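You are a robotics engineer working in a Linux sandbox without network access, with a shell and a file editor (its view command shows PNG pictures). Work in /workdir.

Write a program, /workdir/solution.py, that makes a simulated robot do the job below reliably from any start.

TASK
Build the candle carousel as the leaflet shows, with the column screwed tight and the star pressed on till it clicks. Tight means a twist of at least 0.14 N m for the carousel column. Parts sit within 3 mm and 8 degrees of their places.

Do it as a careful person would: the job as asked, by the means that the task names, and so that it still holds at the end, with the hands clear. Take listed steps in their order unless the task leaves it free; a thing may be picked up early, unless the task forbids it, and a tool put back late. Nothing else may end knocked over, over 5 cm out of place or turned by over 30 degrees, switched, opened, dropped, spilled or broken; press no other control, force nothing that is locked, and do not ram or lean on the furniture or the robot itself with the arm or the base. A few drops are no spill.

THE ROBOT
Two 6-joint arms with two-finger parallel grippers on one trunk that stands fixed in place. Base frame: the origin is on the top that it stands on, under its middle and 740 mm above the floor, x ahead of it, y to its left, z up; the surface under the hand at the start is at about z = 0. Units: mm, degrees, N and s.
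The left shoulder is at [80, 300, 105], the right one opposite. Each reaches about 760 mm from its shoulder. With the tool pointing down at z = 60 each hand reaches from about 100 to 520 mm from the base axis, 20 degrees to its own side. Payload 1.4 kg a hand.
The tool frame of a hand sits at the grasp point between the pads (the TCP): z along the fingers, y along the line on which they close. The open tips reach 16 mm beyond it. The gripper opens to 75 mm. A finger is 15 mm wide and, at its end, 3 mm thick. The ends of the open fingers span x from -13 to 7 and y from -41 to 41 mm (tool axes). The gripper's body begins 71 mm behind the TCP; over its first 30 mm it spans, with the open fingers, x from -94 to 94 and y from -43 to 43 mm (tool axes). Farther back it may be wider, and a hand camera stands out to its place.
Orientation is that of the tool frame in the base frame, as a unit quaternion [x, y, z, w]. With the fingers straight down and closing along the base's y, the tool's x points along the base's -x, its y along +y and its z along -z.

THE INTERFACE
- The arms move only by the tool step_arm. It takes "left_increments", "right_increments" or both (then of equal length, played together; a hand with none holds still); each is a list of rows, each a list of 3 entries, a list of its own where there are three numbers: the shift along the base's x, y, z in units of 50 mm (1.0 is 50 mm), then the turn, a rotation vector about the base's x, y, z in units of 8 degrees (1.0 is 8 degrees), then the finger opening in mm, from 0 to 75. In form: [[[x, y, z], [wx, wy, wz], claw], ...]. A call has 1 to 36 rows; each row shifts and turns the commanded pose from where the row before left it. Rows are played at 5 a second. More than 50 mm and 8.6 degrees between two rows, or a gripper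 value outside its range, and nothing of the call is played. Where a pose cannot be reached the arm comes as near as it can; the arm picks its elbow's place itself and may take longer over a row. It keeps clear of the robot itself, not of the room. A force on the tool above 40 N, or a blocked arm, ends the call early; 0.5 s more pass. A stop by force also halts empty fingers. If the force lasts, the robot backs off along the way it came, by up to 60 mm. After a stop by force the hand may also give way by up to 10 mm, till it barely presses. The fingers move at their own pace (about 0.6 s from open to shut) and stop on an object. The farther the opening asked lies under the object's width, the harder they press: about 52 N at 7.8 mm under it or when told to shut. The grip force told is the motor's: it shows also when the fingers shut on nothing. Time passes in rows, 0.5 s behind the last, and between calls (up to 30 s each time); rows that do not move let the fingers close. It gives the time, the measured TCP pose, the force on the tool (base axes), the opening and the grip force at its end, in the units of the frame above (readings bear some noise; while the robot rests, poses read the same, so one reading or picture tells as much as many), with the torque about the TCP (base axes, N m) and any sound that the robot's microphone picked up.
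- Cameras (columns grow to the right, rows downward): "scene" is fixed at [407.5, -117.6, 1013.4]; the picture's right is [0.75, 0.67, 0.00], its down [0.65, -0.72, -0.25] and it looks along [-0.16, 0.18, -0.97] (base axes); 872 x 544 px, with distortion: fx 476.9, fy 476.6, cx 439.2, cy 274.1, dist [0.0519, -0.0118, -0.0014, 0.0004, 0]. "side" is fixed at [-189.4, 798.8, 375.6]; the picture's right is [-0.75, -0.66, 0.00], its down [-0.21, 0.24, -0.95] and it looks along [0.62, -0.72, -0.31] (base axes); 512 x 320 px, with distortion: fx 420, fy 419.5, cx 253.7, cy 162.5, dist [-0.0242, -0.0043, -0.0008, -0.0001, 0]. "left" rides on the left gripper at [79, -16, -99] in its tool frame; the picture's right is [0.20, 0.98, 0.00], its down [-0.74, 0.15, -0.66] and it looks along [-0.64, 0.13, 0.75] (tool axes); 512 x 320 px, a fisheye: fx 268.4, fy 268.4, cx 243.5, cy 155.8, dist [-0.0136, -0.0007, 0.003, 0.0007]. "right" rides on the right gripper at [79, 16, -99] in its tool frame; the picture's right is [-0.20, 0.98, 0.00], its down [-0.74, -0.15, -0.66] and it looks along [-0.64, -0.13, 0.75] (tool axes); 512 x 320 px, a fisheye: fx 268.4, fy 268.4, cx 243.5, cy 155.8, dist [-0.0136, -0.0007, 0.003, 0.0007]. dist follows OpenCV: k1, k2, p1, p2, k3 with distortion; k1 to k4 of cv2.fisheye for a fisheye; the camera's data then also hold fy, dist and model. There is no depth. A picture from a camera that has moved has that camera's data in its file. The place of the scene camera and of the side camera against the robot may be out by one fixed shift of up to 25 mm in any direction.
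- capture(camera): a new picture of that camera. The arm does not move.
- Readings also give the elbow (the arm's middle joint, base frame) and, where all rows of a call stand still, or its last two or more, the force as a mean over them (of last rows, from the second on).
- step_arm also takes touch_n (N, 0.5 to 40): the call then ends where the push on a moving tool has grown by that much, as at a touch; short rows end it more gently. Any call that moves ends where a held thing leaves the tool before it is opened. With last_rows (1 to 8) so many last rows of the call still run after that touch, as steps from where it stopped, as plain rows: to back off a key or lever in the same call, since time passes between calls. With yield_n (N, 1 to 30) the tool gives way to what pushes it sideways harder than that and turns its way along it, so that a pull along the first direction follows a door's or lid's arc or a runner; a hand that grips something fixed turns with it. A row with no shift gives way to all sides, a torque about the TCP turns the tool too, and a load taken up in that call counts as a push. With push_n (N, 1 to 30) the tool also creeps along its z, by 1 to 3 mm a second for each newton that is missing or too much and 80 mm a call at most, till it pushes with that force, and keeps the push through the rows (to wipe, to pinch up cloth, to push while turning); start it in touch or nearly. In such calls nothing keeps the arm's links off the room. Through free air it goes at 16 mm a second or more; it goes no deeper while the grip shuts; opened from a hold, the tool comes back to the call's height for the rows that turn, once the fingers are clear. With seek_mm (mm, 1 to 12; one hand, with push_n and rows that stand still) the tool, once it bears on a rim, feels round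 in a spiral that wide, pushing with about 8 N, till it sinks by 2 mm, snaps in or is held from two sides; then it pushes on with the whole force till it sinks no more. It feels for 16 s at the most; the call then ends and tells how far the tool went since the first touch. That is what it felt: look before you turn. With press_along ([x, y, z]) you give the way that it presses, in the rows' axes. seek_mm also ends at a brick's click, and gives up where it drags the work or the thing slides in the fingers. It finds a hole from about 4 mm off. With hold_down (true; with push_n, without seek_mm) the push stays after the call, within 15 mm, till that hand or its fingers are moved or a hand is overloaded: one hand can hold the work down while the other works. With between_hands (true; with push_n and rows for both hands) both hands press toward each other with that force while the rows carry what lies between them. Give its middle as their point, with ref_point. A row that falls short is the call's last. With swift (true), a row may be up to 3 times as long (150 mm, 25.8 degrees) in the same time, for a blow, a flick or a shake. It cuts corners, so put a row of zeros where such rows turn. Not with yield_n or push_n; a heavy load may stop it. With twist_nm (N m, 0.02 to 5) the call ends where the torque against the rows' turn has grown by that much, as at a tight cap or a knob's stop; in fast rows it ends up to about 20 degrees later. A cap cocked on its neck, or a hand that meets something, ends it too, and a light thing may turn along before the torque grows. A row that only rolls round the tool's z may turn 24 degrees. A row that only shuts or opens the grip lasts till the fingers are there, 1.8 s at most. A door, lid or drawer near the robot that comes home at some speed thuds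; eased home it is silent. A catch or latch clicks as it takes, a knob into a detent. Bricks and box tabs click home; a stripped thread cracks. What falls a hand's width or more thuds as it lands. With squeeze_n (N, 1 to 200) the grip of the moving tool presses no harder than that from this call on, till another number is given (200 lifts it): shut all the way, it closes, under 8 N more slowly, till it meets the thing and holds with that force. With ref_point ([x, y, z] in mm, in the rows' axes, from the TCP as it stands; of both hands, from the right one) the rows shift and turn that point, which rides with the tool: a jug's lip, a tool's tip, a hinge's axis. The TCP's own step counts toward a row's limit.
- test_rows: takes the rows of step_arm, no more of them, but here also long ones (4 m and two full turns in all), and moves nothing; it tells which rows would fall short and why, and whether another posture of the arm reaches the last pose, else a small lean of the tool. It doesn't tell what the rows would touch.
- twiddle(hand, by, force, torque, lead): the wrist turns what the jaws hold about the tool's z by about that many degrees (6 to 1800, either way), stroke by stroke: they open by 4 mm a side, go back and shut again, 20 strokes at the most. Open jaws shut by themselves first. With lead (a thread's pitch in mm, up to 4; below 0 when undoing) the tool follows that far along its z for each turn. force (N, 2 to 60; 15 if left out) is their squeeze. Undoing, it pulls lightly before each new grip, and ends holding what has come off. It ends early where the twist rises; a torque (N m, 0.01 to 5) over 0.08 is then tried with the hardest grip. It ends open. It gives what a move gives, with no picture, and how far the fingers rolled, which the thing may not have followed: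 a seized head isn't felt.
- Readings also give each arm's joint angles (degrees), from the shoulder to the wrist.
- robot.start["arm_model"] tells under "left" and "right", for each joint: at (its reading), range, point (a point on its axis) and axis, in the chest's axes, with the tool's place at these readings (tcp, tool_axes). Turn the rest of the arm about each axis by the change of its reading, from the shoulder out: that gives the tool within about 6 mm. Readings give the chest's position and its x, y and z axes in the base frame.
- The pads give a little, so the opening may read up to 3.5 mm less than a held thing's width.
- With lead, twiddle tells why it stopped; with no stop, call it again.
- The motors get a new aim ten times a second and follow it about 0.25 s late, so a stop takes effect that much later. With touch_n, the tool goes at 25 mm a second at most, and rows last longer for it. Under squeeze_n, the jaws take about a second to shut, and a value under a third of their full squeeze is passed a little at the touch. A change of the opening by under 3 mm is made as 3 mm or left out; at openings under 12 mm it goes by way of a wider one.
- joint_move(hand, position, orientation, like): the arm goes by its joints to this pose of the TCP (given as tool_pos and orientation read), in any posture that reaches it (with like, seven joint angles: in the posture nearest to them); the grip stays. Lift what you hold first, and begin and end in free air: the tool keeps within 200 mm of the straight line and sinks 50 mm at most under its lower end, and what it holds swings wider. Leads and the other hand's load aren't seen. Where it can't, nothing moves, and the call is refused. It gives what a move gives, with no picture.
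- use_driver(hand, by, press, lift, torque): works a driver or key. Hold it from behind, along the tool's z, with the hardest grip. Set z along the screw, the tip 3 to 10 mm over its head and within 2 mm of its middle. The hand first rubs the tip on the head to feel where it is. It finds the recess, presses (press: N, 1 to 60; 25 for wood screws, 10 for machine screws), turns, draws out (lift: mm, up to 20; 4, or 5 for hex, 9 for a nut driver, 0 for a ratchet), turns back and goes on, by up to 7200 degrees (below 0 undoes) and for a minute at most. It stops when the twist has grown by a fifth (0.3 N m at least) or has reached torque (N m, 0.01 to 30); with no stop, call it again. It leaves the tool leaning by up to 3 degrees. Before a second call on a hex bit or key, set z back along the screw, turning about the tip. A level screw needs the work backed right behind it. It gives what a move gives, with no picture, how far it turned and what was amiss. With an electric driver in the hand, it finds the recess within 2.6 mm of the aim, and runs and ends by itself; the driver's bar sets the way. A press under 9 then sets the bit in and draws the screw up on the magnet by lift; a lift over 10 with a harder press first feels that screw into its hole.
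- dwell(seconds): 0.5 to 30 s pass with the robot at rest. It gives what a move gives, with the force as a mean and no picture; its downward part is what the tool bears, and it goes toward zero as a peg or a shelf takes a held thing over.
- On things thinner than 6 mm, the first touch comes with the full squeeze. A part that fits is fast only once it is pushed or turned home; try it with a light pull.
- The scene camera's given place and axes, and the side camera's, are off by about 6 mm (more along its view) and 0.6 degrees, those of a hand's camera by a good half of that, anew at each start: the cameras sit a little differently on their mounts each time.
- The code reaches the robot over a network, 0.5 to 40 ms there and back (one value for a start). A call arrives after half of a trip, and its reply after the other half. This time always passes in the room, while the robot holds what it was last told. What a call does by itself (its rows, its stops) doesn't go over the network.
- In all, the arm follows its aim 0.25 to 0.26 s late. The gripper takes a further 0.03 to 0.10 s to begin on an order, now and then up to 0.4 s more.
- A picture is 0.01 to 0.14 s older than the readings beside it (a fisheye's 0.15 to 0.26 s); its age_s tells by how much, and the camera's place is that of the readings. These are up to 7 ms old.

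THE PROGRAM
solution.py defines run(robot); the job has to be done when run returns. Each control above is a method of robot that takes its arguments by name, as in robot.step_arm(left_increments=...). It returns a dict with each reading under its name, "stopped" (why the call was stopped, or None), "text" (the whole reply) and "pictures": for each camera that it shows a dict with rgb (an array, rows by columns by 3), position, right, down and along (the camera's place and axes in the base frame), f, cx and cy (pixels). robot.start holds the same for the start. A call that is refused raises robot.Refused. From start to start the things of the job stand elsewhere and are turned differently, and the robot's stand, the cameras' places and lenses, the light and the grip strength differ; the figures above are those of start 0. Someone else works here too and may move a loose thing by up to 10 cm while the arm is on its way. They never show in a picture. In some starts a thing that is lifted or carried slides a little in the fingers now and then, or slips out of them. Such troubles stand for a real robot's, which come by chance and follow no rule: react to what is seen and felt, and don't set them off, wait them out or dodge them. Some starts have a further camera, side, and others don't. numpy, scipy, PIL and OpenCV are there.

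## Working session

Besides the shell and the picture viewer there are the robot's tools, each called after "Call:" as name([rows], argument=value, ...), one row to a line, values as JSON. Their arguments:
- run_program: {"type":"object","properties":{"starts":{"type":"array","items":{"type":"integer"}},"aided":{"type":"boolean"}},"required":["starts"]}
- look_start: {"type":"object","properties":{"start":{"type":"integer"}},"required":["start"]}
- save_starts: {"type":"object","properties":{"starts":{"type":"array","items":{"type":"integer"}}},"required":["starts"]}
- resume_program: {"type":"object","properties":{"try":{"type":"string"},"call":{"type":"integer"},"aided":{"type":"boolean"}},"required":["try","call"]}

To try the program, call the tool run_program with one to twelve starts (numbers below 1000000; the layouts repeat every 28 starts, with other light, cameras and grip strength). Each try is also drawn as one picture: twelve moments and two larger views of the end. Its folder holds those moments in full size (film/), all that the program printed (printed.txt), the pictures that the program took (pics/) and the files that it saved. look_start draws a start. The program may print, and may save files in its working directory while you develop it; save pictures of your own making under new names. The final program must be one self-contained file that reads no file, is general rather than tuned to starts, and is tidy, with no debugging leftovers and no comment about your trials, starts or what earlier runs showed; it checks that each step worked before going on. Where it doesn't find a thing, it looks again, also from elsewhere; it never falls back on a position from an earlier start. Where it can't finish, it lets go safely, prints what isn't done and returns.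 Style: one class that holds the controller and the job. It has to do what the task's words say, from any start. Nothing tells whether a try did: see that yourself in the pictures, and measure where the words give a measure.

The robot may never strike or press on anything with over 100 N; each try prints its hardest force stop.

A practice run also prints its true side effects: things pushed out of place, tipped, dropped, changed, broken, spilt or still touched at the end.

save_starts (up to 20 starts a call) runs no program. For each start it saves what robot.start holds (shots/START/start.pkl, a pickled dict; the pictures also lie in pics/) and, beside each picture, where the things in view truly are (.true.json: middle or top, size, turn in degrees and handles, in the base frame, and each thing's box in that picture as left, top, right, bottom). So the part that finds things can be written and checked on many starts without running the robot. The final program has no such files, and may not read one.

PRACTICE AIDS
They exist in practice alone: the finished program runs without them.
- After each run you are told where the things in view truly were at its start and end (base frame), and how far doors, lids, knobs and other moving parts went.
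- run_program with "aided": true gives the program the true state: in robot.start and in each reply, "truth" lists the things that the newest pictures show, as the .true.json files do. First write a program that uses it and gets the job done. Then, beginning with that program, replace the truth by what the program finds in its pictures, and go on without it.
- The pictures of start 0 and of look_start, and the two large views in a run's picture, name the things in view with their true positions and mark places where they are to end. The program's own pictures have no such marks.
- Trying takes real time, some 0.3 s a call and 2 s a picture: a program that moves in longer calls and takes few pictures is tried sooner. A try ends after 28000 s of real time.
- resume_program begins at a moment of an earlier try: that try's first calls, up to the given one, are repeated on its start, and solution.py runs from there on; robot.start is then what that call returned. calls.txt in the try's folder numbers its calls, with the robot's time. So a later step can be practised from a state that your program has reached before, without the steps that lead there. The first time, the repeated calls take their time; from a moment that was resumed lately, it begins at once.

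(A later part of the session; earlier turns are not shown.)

```bash
cd /workdir && cat src/b_parts.py; cat dev/off.py dev/plans.py mk.sh final.sh res.sh; cat dev/t_all.py
```

```text
# ---------------------------------------------------------------- the hand

FINGER_EDGES = (((5.2, 0.42, 16.37), (6.44, 2.53, 14.89), (6.67, 7.37, -12.56), (6.74, 24.85, -54.47),
                 (6.51, 24.97, -61.84), (6.1, 4.5, -61.61)),
                ((4.98, 0.56, 16.05), (6.5, 2.47, 14.92), (6.24, 7.46, -11.51), (6.06, 23.16, -48.85),
                 (4.49, 24.98, -62.42)))
FINGER_BACKS = (((-9.49, 0.07, 13.43), (-53.83, 2.3, -45)), ((-6.83, 0.3, 14.69), (-56.31, 2.09, -45)))
FINGER_BALLS = np.array([(x, y, z, r) for xs, y, z, r in (
    ((3, -4), 1.5, 12.5, 3.8), ((1.5, -10), 2.5, 3, 5.5), ((0, -10, -20), 3.5, -8, 7), ((-2, -16, -31), 6, -22, 9),
    ((-4, -24, -44), 9, -38, 12), ((-7, -30, -52, -72), 12, -60, 15), ((-87,), 12, -65, 13)) for x in xs])
PALM_BALLS = np.array([(x, y, -88, 24) for x in (-74, -44, -14) for y in (-27, 0, 27)]
                      + [(-87, y, -68, 10) for y in (-18, -6, 6, 18)] + [(-3, y, -74, 12) for y in (-18, 0, 18)]
                      + [(-44, 0, -125, 35), (-44, 0, -166, 36)])
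CAMERA_BALLS = np.array([(82, 16, -102, 14), (58, 14, -106, 8), (38, 12, -108, 8), (18, 10, -110, 8)])
MOUNTS = {"left": frame((79, -16.25, -99.7), rot((-34.33, -27.97, 74.69))),
          "right": frame((78.8, 16.25, -98.8), rot((-29.51, -36.21, 96.8)))}
PAD = np.array([0.0, 0.0, 12.0])
FRICTION = np.array([0.3, 0.75, 0.65, 0.6, 0.4, 0.4])
STIFFNESS = np.array([1.4, 1.4, 1.4, 0.175, 0.175, 0.175])  # N m a degree
SCATTER = np.array([0.15, 0.22, 0.28, 0.22, 0.16, 0.16])
BACKLASH = np.array([0.17, 0.09, 0.1, 0.12, 0.15, 0.15])


def gripper(side, opening):
    """The fingers and the palm, with the edges that the hand's own camera sees of them."""
    lines, blocks = [], [grid((-94, 8), (-48, 48), (-61, -101)), grid((-76, -12), (-32, 32), (-101, -200))]
    for sign, edge, back in zip((side, -side), FINGER_EDGES, FINGER_BACKS):
        def placed(points):
            return (np.array(points) + (0, opening / 2, 0)) * (1, sign, 1)
        lines += zip(placed(edge), placed(edge[1:]))
        if sign != side or opening > 44:
            lines += zip(placed([edge[0], back[0]]), placed(back))
        waist = grid((7.5, -31), (-0.7, 8.5), (-12,))
        blocks += [placed(np.vstack([waist, grid((7.5, -9.5), (-0.7, 3.5), (17,))])),
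                   placed(np.vstack([waist, grid((7.5, -82), (0, 26), (-72,)), grid((7.5, -62), (26,), (-50,))]))]
    return shape(blocks=blocks, lines=lines)


def hand_balls(side, opening):
    """Balls that cover a hand, the fingers' heels also where they are once they have shut on a part."""
    finger = np.vstack([FINGER_BALLS, FINGER_BALLS[-8:] - (0, 9, 0, 0)]) + (0, opening / 2, 0, 0)
    return np.vstack([finger, finger * (1, -1, 1, 1), PALM_BALLS, CAMERA_BALLS * (1, -side, 1, 1)])


def pointing(azimuth, tilt):
    """The tool pointing down, then tilted forward, then turned to an azimuth."""
    return turn(azimuth) @ turn(180 - np.asarray(tilt), (0, 1, 0))


# ---------------------------------------------------------------- the things

def polar(radius, bearing):
    return radius * np.cos(bearing * RAD), radius * np.sin(bearing * RAD)


def tube(outer, height):
    """The profile of a sleeve that fits the rod."""
    return 0, 0, [(4.3, 0), (outer, 0), (outer, height), (4.3, height), (4.3, 0)]


def slab(x, y, thick):
    """A flat plate with these half sides."""
    return [(-x, -y, 0), (x, -y, 0), (x, y, 0), (-x, y, 0)], (0, 0, thick)


def vane(bearing):
    """One slanted plate of the wheel."""
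    R = rot((0, 0, bearing)) @ rot((25, 0, 0))
    corners = np.array([(9, -3, 0), (56, -13, 0), (62, 0, 0), (56, 13, 0), (9, 3, 0)])
    return corners @ R.T + (0, 0, 6.6), 0.8 * R[:, 2]


def kind(paint, body, period=15, hold=None, width=None, rests=(0,)):
    """A kind of thing.

    period: the turn after which it looks the same (15 for round things); hold: the lowest height that a
    finger may take; width: between the pads; rests: the tilts in which it can lie, the likeliest first.
    """
    return Record(paint=paint, body=body, period=period, hold=hold, width=width, rests=rests)


def unspun(kind, T, like):
    """The pose T of a thing, turned about its own axis as near to another pose as its symmetry allows."""
    spin = angle(T[:3, 2], T[:3, 0], like[:3, 0])
    return T @ turn(spin if kind.period == 15 else spin - wrap(spin, kind.period))


CUPS = [polar(62, bearing) for bearing in (45, 135, 225, 315)]
STAR_POINTS = [polar(7.6 if k % 2 else 17.3, 36 * k) for k in range(10)]
STAR = shape([(0, 0, [(4, 0), (9, 0), (9, 14), (3.6, 23), (0, 23)])],
             [([(x, -2.2, 30.7 + z) for z, x in STAR_POINTS], (0, 4.4, 0))])
MAT = [(np.sign(x) * 376 + x, np.sign(y) * 126 + y, 0)
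       for x, y in (polar(24, corner + part) for corner in (0, 90, 180, 270) for part in (1, 30, 60, 89))]
SHEET = grid(range(-210, 211, 10), range(0, 266, 8)) @ [(1, 0, 0), (0, 155 / 265, 1)] - (0, 96, 0)  # the leaflet's face
CLEAR, FAINT = 0.4, 0.3  # shares of a thing's edges that are seen where it is
FAR_RATINGS = {"star": 1.8, "yoke": 1.55}  # what these thin parts must score in the scene picture
DITHER = 1.3 * np.array([(0, 0), (0, 0), (-1, 0), (1, 0), (0, 1), (0, -1),
                         (-2, 0), (2, 0), (-1, 1), (-1, -1), (1, 1), (1, -1)])  # aims beside a seat, miss by miss
HOLES = (-66, -22, 22, 66)
NOWHERE = frame((0, 0, -9000))
KINDS = {
    "mat": kind("blue", shape(plates=[(np.add(MAT, (0, 0, 7.5)), (0, 0, 0.5))]), 180),
    "dish": kind("brass", shape(
        [(0, 0, [(0, 0), (79.6, 0), (86.1, 13.2), (82.9, 13.2), (79, 8.1), (18, 8.1), (15, 14.1), (3.9, 14.1),
                 (3.9, 25), (2.9, 26), (0, 26)])]
        + [(x, y, [(11.4, 8.2), (11.4, 26.2), (9.6, 26.2), (8, 23.9), (8, 8.1)]) for x, y in CUPS]), 90),
    "leaflet": kind("paper", shape(
        plates=[([(-210, -96, 0), (210, -96, 0), (210, 59, 265), (-210, 59, 265)], (0, -0.5, 0.3))]), 360),
    "rack": kind("brass", shape(
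        [(x, 0, [(14, 4.4), (14, 20), (9.8, 20), (9.8, 4.4)]) for x in HOLES], [slab(85, 24, 4.4)]), 180),
    "candle": kind("red", shape(
        [(0, 0, [(0, 0), (7.5, 0), (7.5, 68), (2.5, 76), (0, 76)])]), hold=46, width=15, rests=(0, 90)),
    "wheel": kind("brass", shape([tube(10, 24)], [vane(45 * k) for k in range(8)]), 45, hold=12, width=20),
    "yoke": kind("brass", shape(
        [tube(11, 20)]
        + [(x, 0, [(4.7, 3.1), (4.7, 17.7), (2.1, 17.7), (2.1, 27.7), (0.8, 29), (0, 29)]) for x in (-50, 50)],
        [slab(56, 6, 3.1)]), 180, hold=6.5, width=22, rests=(0, 90)),
    "column": kind("brass", shape(
        [(0, 0, [(0, 0), (14, 0), (14, 14), (7.7, 22.7), (7.7, 49.7), (12.5, 56.3), (12.5, 87.5), (8.7, 95.6),
                 (8.7, 100), (3.8, 100), (3.8, 176.3), (2.2, 178), (0, 178)])]), hold=72, width=25, rests=(0, 91)),
    "star": kind("brass", STAR, 180, hold=-6, width=18, rests=(100, 0)),
    "star by its faces": kind("brass", STAR, 180, hold=25.5, width=6, rests=(100, 0)),
    "bell": kind("silver", shape(
        [(0, 0, [(0, 0), (19, 0), (15.2, 9.5), (7, 14), (7, 24), (2.5, 24), (2.5, 5)])]),
        hold=15, width=14, rests=(0, 117)),
    "collar": kind("green", shape([tube(9, 22)]), hold=7, width=18, rests=(0, 90)),
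}
TILTS = np.array([-114.0, -102, -90, -78, -66, -20, -10, 0, 10, 20, 28, 35, 42, 50, 58, 66, 74, 82, 90, 98, 106, 114])
# Makeshifts for a tight place: pads that close askew swing a part into line; the others are half steps.
SKEWS = np.vstack([np.outer((0, -14, 14, -28, 28), (1, 0, 0)), grid((0,), (-4, 4), (-7.5, 7.5))])


def grips(kind, askew=SKEWS[0]):
    """Tool poses in a part's frame, with the pads on its axis, by tilt and by azimuth."""
    drop = np.maximum(6.5 * np.sin(TILTS * RAD), -7.5 * np.sin(TILTS * RAD)) + 4 * np.cos(TILTS * RAD)
    return (frame(np.outer(kind.hold + drop, UP))[:, None] @ turn(np.arange(0, 360, 15)) @ frame(R=rot(askew))
            @ pointing(0, TILTS[:, None]) @ frame(-PAD))


def fitting(kind, askew=SKEWS[0]):
    """Which grips have room for the hand round the part, and let the fingers shut on its hold alone."""
    finger = FINGER_BALLS + (0, kind.width / 2 + 9, 0, 0)
    balls = np.vstack([finger, finger * (1, -1, 1, 1), PALM_BALLS])
    room = (cKDTree(kind.body.skin).query(carry(grips(kind, askew), balls[:, :3]))[0] - balls[:, 3]).min(-1)
    x, y, z = np.moveaxis(carry(inv(grips(kind)), kind.body.skin), -1, 0)
    caught = (abs(abs(y) - kind.width / 2 - 5.7) < 5) & (z < 16) & (x < 6.5) & (x > 0.78 * z - 20)
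    return (room > 1.5) & ~caught.any(-1)


def seat_on(host, poses, entry, mouth=0.0, tilts=(-20, 25, 90), costs=0.0):
    """Where a part belongs on its host: any of some poses, each at a cost.

    entry: how far it is lowered from the first touch; mouth: how high in the part that touch is;
    tilts: the least, the best and the greatest of the hand.
    """
    poses = np.reshape(poses, (-1, 4, 4))
    tilt_costs = np.where((TILTS >= tilts[0]) & (TILTS <= tilts[2]), ((TILTS - tilts[1]) / 35) ** 2, np.inf)
    return Record(host=host, poses=poses, costs=costs + np.zeros(len(poses)), tilt_costs=tilt_costs,
                  entry=entry, mouth=mouth, above=entry + mouth + 13)

import os; os.environ["OPENBLAS_NUM_THREADS"]="1"
import sys,json,os,glob; sys.path.insert(0,'/workdir')
exec(''.join(open(f).read() for f in sorted(glob.glob('/workdir/src/[a-f]_*.py')))+open('/workdir/dev/devhooks.py').read())
os.chdir('/workdir/tmp')
class Rb: start={}; Refused=Exception
def load(run,tag):
    s,kw=restore(Rb(),glob.glob(f'/workdir/runs/{run}*')[0]+f'/state_{tag}.pkl'); s.f=sys.stdout; return s
def snap(path):
    s,kw=restore(Rb(),path); s.f=sys.stdout; s.robot.truth=kw['truth']; views=[]
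    for eye,pic,op in kw['views']:
        v=s.view(eye,pic); views.append(v)
        if op is not None: v.open=op
    return s,views,kw['things']
def snaps(run,pat='*'): return sorted(glob.glob(f'/workdir/runs/{run}*/st/{pat}*'))
exec(open('/workdir/dev/bench.py').read().split("def scene_case")[0])
def one(st):
    start=pickle.load(open(f'/workdir/shots/{st}/start.pkl','rb')); start['truth']=truth_of(st)
    s=Dev(Record(start=start,Refused=Exception)); s.f=open('/dev/null','w'); s.seed(); out=[]
    for h in s.hands: h.q=s.folded(h)
    s.candles.sort(key=lambda c:s.pose(c)[1,3])
    for p in [s.column,*s.candles,s.yoke,*s.bells,s.collar,s.wheel,s.star,s.star]:
        if p is s.star and p.parent: p.kind=KINDS['star by its faces']
        seat=p.seat=s.seat_of(p); t=p.name[:3]+':'
        try:
            s.troubles=[]
            for _ in range(4):
                try: h,g,stop=s.plan(p,seat)
                except RuntimeError: s.troubles=[None]; t+='!'; h,g,stop=s.plan(p,seat)
                t+=f"{h.side[0]}{round(np.degrees(np.arccos(-g[2,2]))*np.sign(-g[2,0]))}"+(f"~{np.degrees(np.arcsin(g[2,1])):.0f}" if abs(g[2,1])>.01 else '')+('>' if stop is not None else '')
                if stop is None: break
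                s.attach(p,None,stop)
            if s.cost>7: t+=f'({s.cost:.0f})'
        except RuntimeError as e: t+='FAIL'
        s.attach(p,seat.host,s.pose(seat.host)@seat.poses[int(os.environ.get('BAR',0))*(p is s.yoke)])
        if p is s.column: p.local=frame(14.3*UP)
        out.append(t)
    import resource
    return f'{st} '+' '.join(out)+f' mem {resource.getrusage(0).ru_maxrss//1000} t {time.process_time():.0f}'
import inspect
src=open('/workdir/src/f_job.py').read(); i=src.index('    def plan('); j=src.index('    def stops(')
exec('class X:\n'+src[i:j].replace('        if np.isinf(costs.min()):','        self.cost=costs.min()\n        if np.isinf(costs.min()):')); CarouselBuilder.plan=X.plan
if __name__=='__main__':
    from multiprocessing import Pool
    with Pool(2) as p:
        for r in p.imap(one,[int(a) for a in sys.argv[1:]] or range(28)): print(r,flush=True)
#!/bin/bash
cd /workdir; cat src/[a-f]_*.py dev/devhooks.py dev/$1.py > solution.py; python -m py_compile solution.py
#!/bin/bash
cd /workdir; cat src/[a-f]_*.py > solution.py; python -m py_compile solution.py
#!/bin/bash
# res.sh RUN STAGE : build a solution that resumes at that checkpoint
cd /workdir; sed "s/RUN/$1/; s/STAGE/$2/g" dev/t_res.py > dev/t_tmp.py; ./mk.sh t_tmp; grep "CHECKPOINT $2 " runs/$1/log.txt
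def run(robot):
    s=Dev(robot); s.run()
    s.log('END',[(t.name,s.fault(t)) for t in s.things if t.kind.hold and s.fault(t)])
```

```bash
cd /workdir && cat dev/devhooks.py dev/t_res.py lg.sh dev/m.py; head -5 runs/048_start1039/calls.txt; ls runs | grep -E "start(3|31|59|87|115|143|171|199|1011)$"; grep -n "" runs/048_start1039/calls.txt | awk 'NR>380' | cut -c1-130 | awk 'NR%6==0' | head -60
```

```text
# ================= development only =================
import os, pickle, time, traceback, sys
np.set_printoptions(precision=2, suppress=True, linewidth=200)
TRUE = {'carousel dish':'dish','carousel column':'column','chime bell':'bell','carousel collar':'collar','bell yoke':'yoke','vane wheel':'wheel','top star':'star','short red candle':'candle','candle rack':'rack','blue prep board':'mat','carousel leaflet':'leaflet'}
class Spy:
    def __init__(s, robot, dev): s.r=robot; s.start=robot.start; s.dev=dev; s.Refused=robot.Refused; s.n=0; s.truth=robot.start.get('truth'); s.time=0
    def __getattr__(s, name):
        f=getattr(s.r,name)
        def call(**kw):
            rep=f(**kw); s.n+=1; s.last=rep; s.time=rep.get('time',s.time)
            if rep.get('truth'): s.truth=rep['truth']
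            if name!='capture':
                odd=[l for l in rep['text'].split('\n') if l and not l.startswith(('time','left_','right_','chest','truth')) and 'allow a turn' not in l]
                if odd or rep['stopped']: s.dev.log('  reply',[l.replace('; the commanded pose is now the measured one','') for l in odd] or rep['stopped'])
            return rep
        return call
class Dev(CarouselBuilder):
    def __init__(s, robot):
        s.f=open('log.txt','w'); s.depth=0; s.shots=0; os.makedirs('ov',exist_ok=True); s.views=None
        super().__init__(Spy(robot,s))
    def log(s,*a):
        print(f'{s.robot.n:4d} {time.process_time():5.0f}',' '*s.depth,*a,file=s.f,flush=True)
    def true(s,*names):
        return [(t['name'].split()[-1],t['centre'],t['yaw'],t['tilt']) for t in s.robot.truth or [] if TRUE.get(t['name']) in names]
    def seed(s, noise=0):
        used=[]
        for t in sorted(s.robot.start['truth'],key=lambda t:t['name']!='blue prep board'):
            if t['name'] not in TRUE or TRUE[t['name']]=='candle': continue
            k=TRUE[t['name']]; R=rot([0,0,t['yaw']])
            if k=='star' or t['tilt']>60: R=R@rot([t['tilt'],0,0])
            elif t['tilt']>2:
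                M=s.pose(s.mat); c=carry(inv(M),t['centre']); i=np.argmax(abs(c[:2])-(400,150)); out=M[:3,i]*np.sign(c[i])
                if k=='yoke' and t['tilt']<10: out=R[:,0]*np.sign(R[:,0]@out)
                R=rot(np.cross(UP,out)*t['tilt'])@R
            T=frame(np.array(t['centre'])-R[:,2]*t['size'][2]/2,R)
            th=[x for x in s.things if x.kind is KINDS[k] and x.lost][0]; th.lost=False; s.lay(th,T)
    def view(s,eye,picture=None):
        v=super().view(eye,picture); v.n=s.robot.n; return v
    def refine(s,views,nodes,*a,**k):
        fit=super().refine(views,nodes,*a,**k); fit.views=views; fit.nodes=nodes; s.fits.append(fit) if hasattr(s,'fits') else None; return fit
    def draw(s,views,tag=''):
        for v in views:
            z=2; im=cv2.resize(v.picture['rgb'][:,:,::-1],None,fx=z,fy=z,interpolation=cv2.INTER_CUBIC); cam=s.pose(v.eye); sc=s.screens(v,np.zeros(len(s.covariance)))
            for n in s.things+([v.eye.parent] if tag=='f' else []):
                P,_=s.edges(v,cam,n,s.pose(n),sc,4)
                for u in project(v.picture,carry(inv(cam),P)): cv2.circle(im,tuple(np.round(((u+.5)*z-.5)*8).astype(int).tolist()),6,(255,0,255) if n.parent not in s.hands else (0,255,0),-1,cv2.LINE_AA,3)
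            cv2.imwrite(f'ov/{v.n:04d}{v.eye.name[0]}.jpg',im if v.eye.name=='scene' else im[::-1,::-1],[1,85])
    def calibrate_eye(s,hand):
        s.fits=[]; super().calibrate_eye(hand); s.draw(s.fits[-1].views,'f')
        s.log('eye',hand.side,np.array([f.scores[hand.name] for f in s.fits]),hand.eye.local[:3,3]-MOUNTS[hand.side][:3,3])
    def trim(s,hand,goal,point,weights,tries=8):
        e=lambda: weights@jacobian(hand.arm,hand.q,carry(forward(hand.arm,hand.q)[0],point))@(goal-hand.q)
        e0=e(); n=s.robot.n; r=super().trim(hand,goal,point,weights,tries); s.log('trim',e0.round(1),'->',e().round(1) if r else '',s.robot.n-n); return r
    def tell(s,part):
        seat=part.seat; M=inv(s.place_of(part,seat))@s.pose(part); s.log('offset',M[:3,3].round(1),'rot',rotvec(M[:3,:3]).round(1),'F',s.robot.last.get(part.parent.side+'_contact_force') if part.parent in s.hands else '',s.true(part.name.split()[0])[:2] if part.kind is not KINDS['candle'] else '')
    def snap(s,op,views,*things):
        if not hasattr(s.robot.r,'capture'): return
        os.makedirs('st',exist_ok=True); k=0
        while os.path.exists(name:=f"st/{s.robot.n:04d}_{k}_{op}_{things[-1].name.replace(' ','')}.pkl"): k+=1
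        s.dump(name,dict(op=op,views=[(v.eye,v.picture,None if v.open.all() else v.open) for v in views],things=things,truth=s.robot.truth))
    def hunt(s,view,thing):
        s.snap('hunt',[view],thing); s.fits=[]; r=super().hunt(view,thing); s.draw([view])
        s.log('hunt',thing.name,view.eye.name,r,np.array([f.scores[thing.name] for f in s.fits]).reshape(-1,4).max(1),s.where(thing)); return r
    def where(s,thing):
        T=s.pose(thing); c=carry(T,thing.kind.body.middle); tr=s.true(thing.name.split()[0])
        return f'{c.round()} yaw {np.degrees(np.arctan2(T[1,0],T[0,0])):.0f} tilt {np.degrees(np.arccos(T[2,2])):.0f}'+(f' TRUE {min(tr,key=lambda t:norm(c-t[1]))[1:]}' if tr else '')
    def recover(s,views,thing,doubt=12):
        if thing is s.column and thing.parent is s.dish:
            r=super().recover(views,thing,doubt); s.log('recover column via dish',r); return r
        s.snap('recover',views,thing); s.fits=[]; T=s.pose(thing); r=super().recover(views,thing,doubt); s.draw(views); M=inv(T)@s.pose(thing)
        s.log('recover',thing.name,r,np.array([f.scores[thing.name] for f in s.fits]),int(s.fits[0].counts[thing.name]),'moved',M[:3,3].round(1),rotvec(M[:3,:3]).round(1)); return r
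    def observe(s,views,*wanted):
        s.snap('observe',views,*wanted); s.fits=[]; r=super().observe(views,*wanted); f=s.fits[0]; s.draw(views)
        s.log('look',' '.join(f"{n}:{f.scores[n]:.2f}/{int(f.counts[n])}" for n in f.scores if f.counts[n] and (n in [w.name for w in wanted] or f.scores[n]<.4)),f'sur {f.surprise:.0f}',*(['AMISS']+[t.name for t in r] if r else []))
        if wanted[-1].seat and s.offset(wanted[-1],wanted[-1].seat)[:2].__abs__().max()<15 and wanted[-1].parent is not None and len(wanted)>1: s.tell(wanted[-1])
        return r
    def complete(s,part):
        if s.fault(part): s.checkpoint(part.name.replace(' ','')+f'_{part.attempts}')
        return super().complete(part)
    def plan(s,part,seat):
        h,g,stop=super().plan(part,seat); s.log('plan',part.name,h.side,'tilt',round(np.degrees(np.arccos(-g[2,2]))*np.sign(-g[2,0])),'stop',None if stop is None else (stop[:3,3].round(),stop[:3,2].round(1))); return h,g,stop
    def take_over(s,hand,part):
        try: super().take_over(hand,part)
        finally: s.log('grip',part.name,'gap',hand.gap,'pad in part',carry(inv(part.local),PAD).round(1))
def traced(name):
    f=getattr(Dev,name)
    def g(s,*a,**k):
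        s.log('>',name,*[x.name for x in a if hasattr(x,'name')]); s.depth+=1
        try: return f(s,*a,**k)
        except Exception as e:
            if not getattr(e,'told',0): s.log('!!',repr(e),'' if isinstance(e,RuntimeError) else traceback.format_exc()[-900:]); e.told=1
            raise
        finally: s.depth-=1
    setattr(Dev,name,g)
for n in 'pick put_down come_over enter lower release calibrate_arm screw click mount find overview back_off lift inspect survey'.split():
    if hasattr(Dev,n): traced(n)
def logged_follow(s,hand,path,extra=0.0,free=True,**k):
    q0=hand.q.copy(); fr=hand.lag.copy()
    try: return CarouselBuilder.follow(s,hand,path,extra,free,**k)
    finally:
        if getattr(s,'moves',None) is None: s.moves=open('moves.txt','w')
        print(s.robot.n,hand.side[0],len(path),'want',np.array(path[-1])-q0,'miss',hand.q-path[-1],'b',fr[:,0]+fr[:,1]*hand.loads,'f',fr[:,2],'ex',np.max(extra),file=s.moves,flush=True)
Dev.follow=logged_follow
def checkpoint(s,tag,**kw):
    if not hasattr(s.robot.r,'capture'): return
    s.dump(f'state_{tag}.pkl',kw); s.log('CHECKPOINT',tag,'call',s.robot.n)
def dump(s,name,kw):
    names={id(v):k for k,v in KINDS.items()}
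    class P(pickle.Pickler):
        def persistent_id(self,o): return names.get(id(o))
    with open(name,'wb') as f: P(f).dump(({k:v for k,v in s.__dict__.items() if k not in('robot','f','moves','fits','views','survey','checkpoint')},kw,s.robot.n))
def restore(robot,path):
    class U(pickle.Unpickler):
        def persistent_load(self,k): return KINDS[k]
    s=Dev.__new__(Dev); d,kw,n=U(open(path,'rb')).load(); s.__dict__.update(dict(clicks=0,worker=None,dice=np.random.default_rng(0)),**d); s.troubles=s.troubles if isinstance(d.get('troubles'),list) else []; [t.__dict__.setdefault('misses',0) for t in s.things]; s.f=open('log.txt','w'); os.makedirs('ov',exist_ok=True); s.robot=Spy(robot,s); s.robot.n=n; s.depth=0
    return s,kw
Dev.checkpoint=checkpoint; Dev.dump=dump
def logged_route(s,hand,goal):
    r=CarouselBuilder.route(s,hand,goal)
    if r is None: s.log('ROUTE',hand.q.round(),goal.round(),s.clearance(hand,np.array([hand.q,goal]),s.surroundings(hand),load=s.load(hand)),s.pose(hand)[:3,3].round(),s.pose(s.other(hand))[:3,3].round())
    return r
Dev.route=logged_route
def logged_circle(s,hand,column,by,down=0.0,**k):
    r=CarouselBuilder.circle(s,hand,column,by,down,**k)
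    if down: s.log('circle',round(by),'Tz',hand.torque[2],'z',round(column.local[2,3],1),[t[2] for t in s.true('column','dish')])
    return r
Dev.circle=logged_circle
def run(robot):
    s,kw=restore(robot,'/workdir/runs/RUN/state_STAGE.pkl'); s.survey=lambda:None; s.run()
#!/bin/bash
# lg.sh RUN : brief log
cd /workdir; grep -v -e ' trim ' -e ' look ' -e ' > ' -e '^    ' runs/$1*/log.txt | sed 's/\.0\([] ,]\)/\1/g; s/  */ /g' | cut -c1-${2:-150}
import sys,cv2,numpy as np,glob
# m.py cols run:n ...
cols=int(sys.argv[1]); ims=[]; run=None
for a in sys.argv[2:]:
    if ':' in a: run,a=a.split(':')
    p=glob.glob(f'/workdir/runs/{run}/ov/{int(a):04d}*')[0]; im=cv2.resize(cv2.imread(p),(512,320),interpolation=cv2.INTER_AREA)
    cv2.putText(im,run[-7:]+' '+p[-9:-4],(2,14),0,.5,(0,255,255),1); ims.append(im)
ims+=[ims[0]*0]*(-len(ims)%cols)
cv2.imwrite('/workdir/tmp/a.png',np.vstack([np.hstack(ims[i:i+cols]) for i in range(0,len(ims),cols)]))
1 2.0 s step_arm
2 2.7 s joint_move
3 5.8 s step_arm
4 6.6 s joint_move
5 7.7 s step_arm
020_start31
021_start59
022_start59
033_start3
034_start3
035_start3
038_start115
040_start115
040_start143
041_start143
042_start143
043_start143
043_start171
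045_start1011
386:386 713.3 s step_arm
392:392 723.6 s joint_move
398:398 733.2 s capture
404:404 741.0 s step_arm
410:410 746.0 s capture
416:416 751.5 s capture
422:422 763.7 s step_arm
428:428 771.1 s capture
434:434 793.6 s joint_move
440:440 801.3 s step_arm
446:446 808.9 s capture
452:452 818.6 s capture
458:458 828.8 s joint_move
464:464 832.9 s step_arm
470:470 838.4 s step_arm
476:476 842.6 s capture
482:482 860.1 s joint_move
488:488 881.4 s step_arm
494:494 888.6 s step_arm
500:500 900.5 s step_arm
506:506 907.5 s capture
512:512 912.1 s capture
518:518 917.6 s capture
524:524 927.8 s joint_move
530:530 945.4 s step_arm
536:536 969.8 s step_arm
542:542 980.5 s step_arm
548:548 989.6 s step_arm
554:554 1004.8 s step_arm
560:560 1025.4 s step_arm
566:566 1055.6 s step_arm
572:572 1066.2 s capture
578:578 1086.2 s capture
584:584 1110.3 s capture
590:590 1119.3 s step_arm
596:596 1127.8 s step_arm
602:602 1148.7 s step_arm
608:608 1170.8 s joint_move
614:614 1198.8 s step_arm
620:620 1212.1 s joint_move
626:626 1232.5 s joint_move
632:632 1261.8 s step_arm
638:638 1275.0 s joint_move
644:644 1295.1 s joint_move
650:650 1322.7 s joint_move
656:656 1344.5 s joint_move
662:662 1375.0 s joint_move
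668:668 1396.1 s joint_move
674:674 1423.3 s joint_move
680:680 1444.2 s joint_move
686:686 1471.4 s step_arm
692:692 1478.2 s capture
698:698 1484.8 s step_arm
```

```bash
cd /workdir && grep -h -i "yoke" shots/all_truth.txt 2>/dev/null | head -30 || true; ls; ls dev
```

```text
__pycache__
all_truth.txt
dev
final.sh
lg.sh
mk.sh
ov.sh
pics
res.sh
runs
shots
show.sh
solution.py
src
start0
tmp
__pycache__
bench.py
cand.py
dbench.py
devhooks.py
e1.py
e2.py
e3.py
e4.py
e5.py
ed.py
fake.py
fitfinger.py
fitshape.py
geo0.py
hbench.py
kin.py
lib0.py
lib1.py
lying.py
m.py
off.py
plans.py
plot.py
sheet.py
t_all.py
t_body.py
t_col.py
t_data.py
t_drop.py
t_probe.py
t_res.py
t_screw.py
t_seek.py
t_star.py
t_sur.py
t_sync.py
t_tmp.py
vis0.py
```

```bash
cd /workdir && grep -A14 -E "^(start )?3\b" all_truth.txt | grep -i yoke | head -3; grep -i yoke all_truth.txt | cut -c1-110 | head -30; ls runs/043_start143/*.pkl runs/043_start171/*.pkl | grep yoke; ./lg.sh 043_start171 | grep -A28 "CHECKPOINT yoke_0" ; timeout 300 python dev/plans.py 3
```

```text
   bell yoke [259.0, -118.0, 23.0] [112.0, 22.0, 29.0] -17.0 0 [8.0, 37.0] 
   bell yoke [261.0, -268.0, 23.0] [112.0, 22.0, 29.0] -134.0 0 [8.0, 37.0] 
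   bell yoke [184.0, -68.0, 22.0] [112.0, 22.0, 29.0] -179.0 8 [0.0, 44.0] 
   bell yoke [128.0, -243.0, 18.0] [112.0, 22.0, 29.0] 94.0 30 [-2.0, 38.0] 
   bell yoke [293.0, -137.0, 23.0] [112.0, 22.0, 29.0] 171.0 0 [8.0, 37.0] 
   bell yoke [221.0, -144.0, 23.0] [112.0, 22.0, 29.0] 21.0 0 [8.0, 37.0] 
   bell yoke [243.0, -145.0, 23.0] [112.0, 22.0, 29.0] -160.0 0 [8.0, 37.0] 
   bell yoke [274.0, -264.0, 23.0] [112.0, 22.0, 29.0] 143.0 0 [8.0, 37.0] 
   bell yoke [250.0, -194.0, 23.0] [112.0, 22.0, 29.0] -169.0 0 [8.0, 37.0] 
   bell yoke [134.0, -11.0, 22.0] [112.0, 22.0, 29.0] -154.0 8 [0.0, 44.0] 
   bell yoke [212.0, -168.0, 23.0] [112.0, 22.0, 29.0] -158.0 0 [8.0, 37.0] 
   bell yoke [254.0, -338.0, 11.0] [112.0, 22.0, 29.0] 3.0 90 [-5.0, 27.0] 
   bell yoke [184.0, -26.0, 23.0] [112.0, 22.0, 29.0] 98.0 0 [8.0, 37.0] 
   bell yoke [181.0, -117.0, 20.0] [112.0, 22.0, 29.0] -75.0 18 [-1.0, 42.0] 
   bell yoke [182.0, -203.0, 23.0] [112.0, 22.0, 29.0] 28.0 0 [8.0, 37.0] 
   bell yoke [291.0, -79.0, 23.0] [112.0, 22.0, 29.0] 76.0 0 [8.0, 37.0] 
   bell yoke [309.0, -116.0, 23.0] [112.0, 22.0, 29.0] -89.0 0 [8.0, 37.0] 
   bell yoke [304.0, -211.0, 23.0] [112.0, 22.0, 29.0] -107.0 0 [8.0, 37.0] 
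   bell yoke [219.0, -228.0, 23.0] [112.0, 22.0, 29.0] 113.0 0 [8.0, 37.0] 
   bell yoke [180.0, 60.0, 23.0] [112.0, 22.0, 29.0] -75.0 0 [8.0, 37.0] 
   bell yoke [254.0, -84.0, 23.0] [112.0, 22.0, 29.0] 136.0 0 [8.0, 37.0] 
   bell yoke [191.0, -237.0, 23.0] [112.0, 22.0, 29.0] -87.0 0 [8.0, 37.0] 
   bell yoke [238.0, -126.0, 23.0] [112.0, 22.0, 29.0] -70.0 0 [8.0, 37.0] 
   bell yoke [221.0, -172.0, 23.0] [112.0, 22.0, 29.0] 150.0 0 [8.0, 37.0] 
   bell yoke [194.0, -79.0, 23.0] [112.0, 22.0, 29.0] -164.0 0 [8.0, 37.0] 
   bell yoke [153.0, -6.0, 23.0] [112.0, 22.0, 29.0] -169.0 0 [8.0, 37.0] 
   bell yoke [299.0, -284.0, 23.0] [112.0, 22.0, 29.0] 103.0 0 [8.0, 37.0] 
   bell yoke [249.0, -153.0, 23.0] [112.0, 22.0, 29.0] 149.0 0 [8.0, 37.0] 
runs/043_start143/state_yoke_0.pkl
runs/043_start171/state_yoke_0.pkl
 504 126 CHECKPOINT yoke_0 call 504
 510 128 hunt yoke right False [0.39 0.16 0.16 0.12 0.17] [ 131. -244. 15.] yaw 92 tilt 26 TRUE ([128, -243, 18], 94, 29)
 517 132 hunt yoke left True [0.58 0.38 0.59 0.44 0.57] [ 127. -247. 16.] yaw 95 tilt 27 TRUE ([128, -243, 18], 94, 29)
 517 143 plan yoke left tilt 70 stop None
 521 143 recover yoke True [0.71 0.74 0.72 0.36] 362 moved [ 3. -0. 2.7] [ 0.3 -0.9 -1.5]
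 525 144 recover yoke True [0.57 0.57 0.58 0.49] 450 moved [0.6 2.2 2. ] [9.8 0.1 0.5]
 529 145 recover yoke True [0.45 0.4 0.43 0.38] 442 moved [0.2 6.1 2. ] [ 6.9 0.2 -2. ]
 537 145 !! RuntimeError('something is in the way of the left hand') 
 545 147 hunt yoke right False [0.3 0.26 0.52 0.33 0.22] [ 122. -243. 21.] yaw 92 tilt 10 TRUE ([128, -243, 18], 94, 29)
 552 152 hunt yoke left True [0.34 0.61 0.63 0.35 0.59] [ 128. -246. 17.] yaw 94 tilt 27 TRUE ([128, -243, 18], 94, 29)
 552 162 plan yoke left tilt 66 stop None
 556 162 recover yoke True [0.77 0.76 0.64 0.66] 385 moved [ 3.1 -1. 1.5] [ 1.8 -0.7 1.1]
 563 163 grip yoke gap 20.9 pad in part [-0.2 0.8 14.7]
 566 163 reply ['stopped in row 7 (left hand): the held thing left the tool']
 566 163 !! RuntimeError('the left hand was held up: stopped in row 7 (left hand): the held thing left the tool; the commanded pose is now the measure
 575 166 hunt yoke right True [0.76 0.1 0.76 0.27 0.33] [ 155. -232. 23.] yaw 108 tilt 0 TRUE ([155, -233, 23], 108, 0)
 575 183 plan yoke left tilt 35 stop (array([360., 172., 8.]), array([0., 0., 1.]))
 582 183 recover yoke True [0.82 0.82 0.82 0.82] 342 moved [-1.9 0.7 0.2] [0.5 0.4 0.1]
 590 184 grip yoke gap 21.2 pad in part [-0.5 0.3 14.5]
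 600 187 plan yoke right tilt 42 stop None
 608 188 recover yoke True [0.77 0.77 0.77 0.69] 378 moved [ 2.1 -0.1 0. ] [-0.2 0.1 -0.3]
 618 189 grip yoke gap 21.6 pad in part [ 0.4 0.6 13.9]
 631 191 recover yoke True [0.73 0.74 0.73 0.73] 574 moved [1.2 0.5 0.2] [-0.1 -0. 0.4]
 631 191 offset [-1.2 0.7 89.1] rot [0.4 0.1 0.2] F [0.9 1.6 1.4] [('yoke', [288, -62, 226], 144, 2)]
 635 191 offset [ 0.1 3. 85.4] rot [-1.1 -0.8 -1.1] F [-0.4 -0.1 -1.5] [('yoke', [286, -63, 222], 143, 1)]
 638 192 offset [ 0.1 -0.6 69.8] rot [ 0.5 -0.8 -1.2] F [-0.7 0.3 -1. ] [('yoke', [288, -60, 206], 143, 3)]
 641 192 offset [-0.5 0. 45.3] rot [ 0.3 -0. -0.2] F [0.8 1.6 1.1] [('yoke', [288, -61, 182], 143, 2)]
 644 192 offset [-0.2 -0.3 21.3] rot [-0.2 0.1 0.2] F [-0.7 0.1 0.2] [('yoke', [288, -60, 158], 144, 1)]
 647 193 offset [-0.3 -0.6 0.6] rot [-0.5 0.3 -0. ] F [0.1 0.9 1.6] [('yoke', [288, -60, 137], 143, 1)]
3 col:l58 can:r42 can:l20 can:r35 can:r42 yok:l70(11) bel:r20 bel:l50 col:r42 whe:r35 sta:l82 sta:r50 mem 167 t 17
```

```bash
cd /workdir && cat dev/ed.py; grep -n "\.kind\b" src/c_see.py src/e_find.py | cut -c1-170; sed -n 1,40p src/a_geometry.py
```

```text
def sub(f,a,b,n=1):
    import glob
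    f=glob.glob('/workdir/src/'+f+'_*.py')[0] if len(f)==1 else f
    s=open(f).read(); assert s.count(a)>=1,(f,a); assert n==0 or s.count(a)==1,(f,a,'many'); open(f,'w').write(s.replace(a,b))
src/c_see.py:54:        number = sum(thing.kind is KINDS[kind] for thing in self.things)
src/c_see.py:92:        return carry(self.pose(thing), thing.kind.body.middle)
src/c_see.py:130:        return [(node, node.kind.body if node.kind else view.grippers[node.name], self.locate(node, change)[0])
src/c_see.py:132:                if node is not self.mat and (node.kind or view.eye is not self.scene)]
src/c_see.py:137:        body = node.kind.body if node.kind else view.grippers[node.name]
src/c_see.py:145:        for _, screen, at in [(node, body, T)] + [s for s in screens if s[0] is not node] if node.kind else []:
src/c_see.py:234:            moved = unspun(node.kind, moved, node.local)
src/e_find.py:22:        T, body = self.pose(thing), thing.kind.body
src/e_find.py:28:        others = [carry(self.pose(other), other.kind.body.skin) for other in self.things
src/e_find.py:40:        self.loosen(thing, (doubt, doubt, *self.leeway(thing), 12), carry(T, thing.kind.body.middle), afresh=True)
src/e_find.py:69:            fit = self.regain(views, thing, (doubt, doubt, *self.leeway(thing), 8), thing.kind.body.middle)
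src/e_find.py:70:        least = CLEAR + 0.05 if thing.lost and thing.kind.hold else CLEAR - 0.02 if thing is self.dish else FAINT
src/e_find.py:98:            skin = other.kind.body.skin
src/e_find.py:102:                if thing.kind.paint == "brass":
src/e_find.py:110:        dice, body = np.random.default_rng(0), thing.kind.body
src/e_find.py:117:        probes = [(thing.kind.paint, halo, -0.5)]
src/e_find.py:119:            body = rider.kind.body
src/e_find.py:123:            probes.append((rider.kind.paint, carry(placed, points), 1 / len(riders)))
src/e_find.py:128:        kind, camera, colours = thing.kind, inv(self.pose(view.eye)), self.colours(view, thing)
src/e_find.py:162:        screens, reach = self.screens(view, np.zeros(len(self.covariance))), max(thing.kind.body.radius / 15, 3)
src/e_find.py:165:            view, thing, patch[1], changes, carry(patch[1], thing.kind.body.middle), screens).max())[:5]
src/e_find.py:173:        body, last, far = thing.kind.body, self.middle(thing), view.eye is self.scene
src/e_find.py:179:            faint = thing.kind.paint == "brass" and self.beyond_mat(middle) > 8 and not far
src/e_find.py:237:        yield from [carry(T, thing.kind.body.middle) for _, T in self.sightings(view, thing)][:3]
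src/e_find.py:248:            views, fixed = [self.view(hand.eye)], thing.parent or not thing.kind.hold
"""Builds the candle carousel with two soft arms, guided by their cameras.

Every part has an edge model. One Kalman filter holds the poses of the parts, the mounts of the
cameras and the errors of the arms, and every picture updates it. One hand brings a part while the
other watches from the side, so that the part is lined up with its seat before it is lowered.
Units: mm, degrees, N.
"""
import re
from contextlib import suppress
from itertools import product
from types import SimpleNamespace as Record

import cv2
import numpy as np
from scipy.sparse.csgraph import dijkstra
from scipy.spatial import ConvexHull, cKDTree
from scipy.spatial.transform import Rotation

RAD = np.pi / 180
UP = np.array([0.0, 0.0, 1.0])


# ---------------------------------------------------------------- rigid motions

def rot(vector):
    """Rotation matrices of rotation vectors."""
    vector = np.asarray(vector, float) * RAD
    if vector.ndim == 1:
        return cv2.Rodrigues(vector)[0]
    return Rotation.from_rotvec(vector.reshape(-1, 3)).as_matrix().reshape(vector.shape + (3,))


def rotvec(R):
    return Rotation.from_matrix(R).as_rotvec() / RAD


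def frame(position=(0, 0, 0), R=np.eye(3)):
    """Homogeneous transforms of positions and rotations."""
    position = np.asarray(position, float)
    T = np.zeros(np.broadcast_shapes(position.shape[:-1], R.shape[:-2]) + (4, 4))
```

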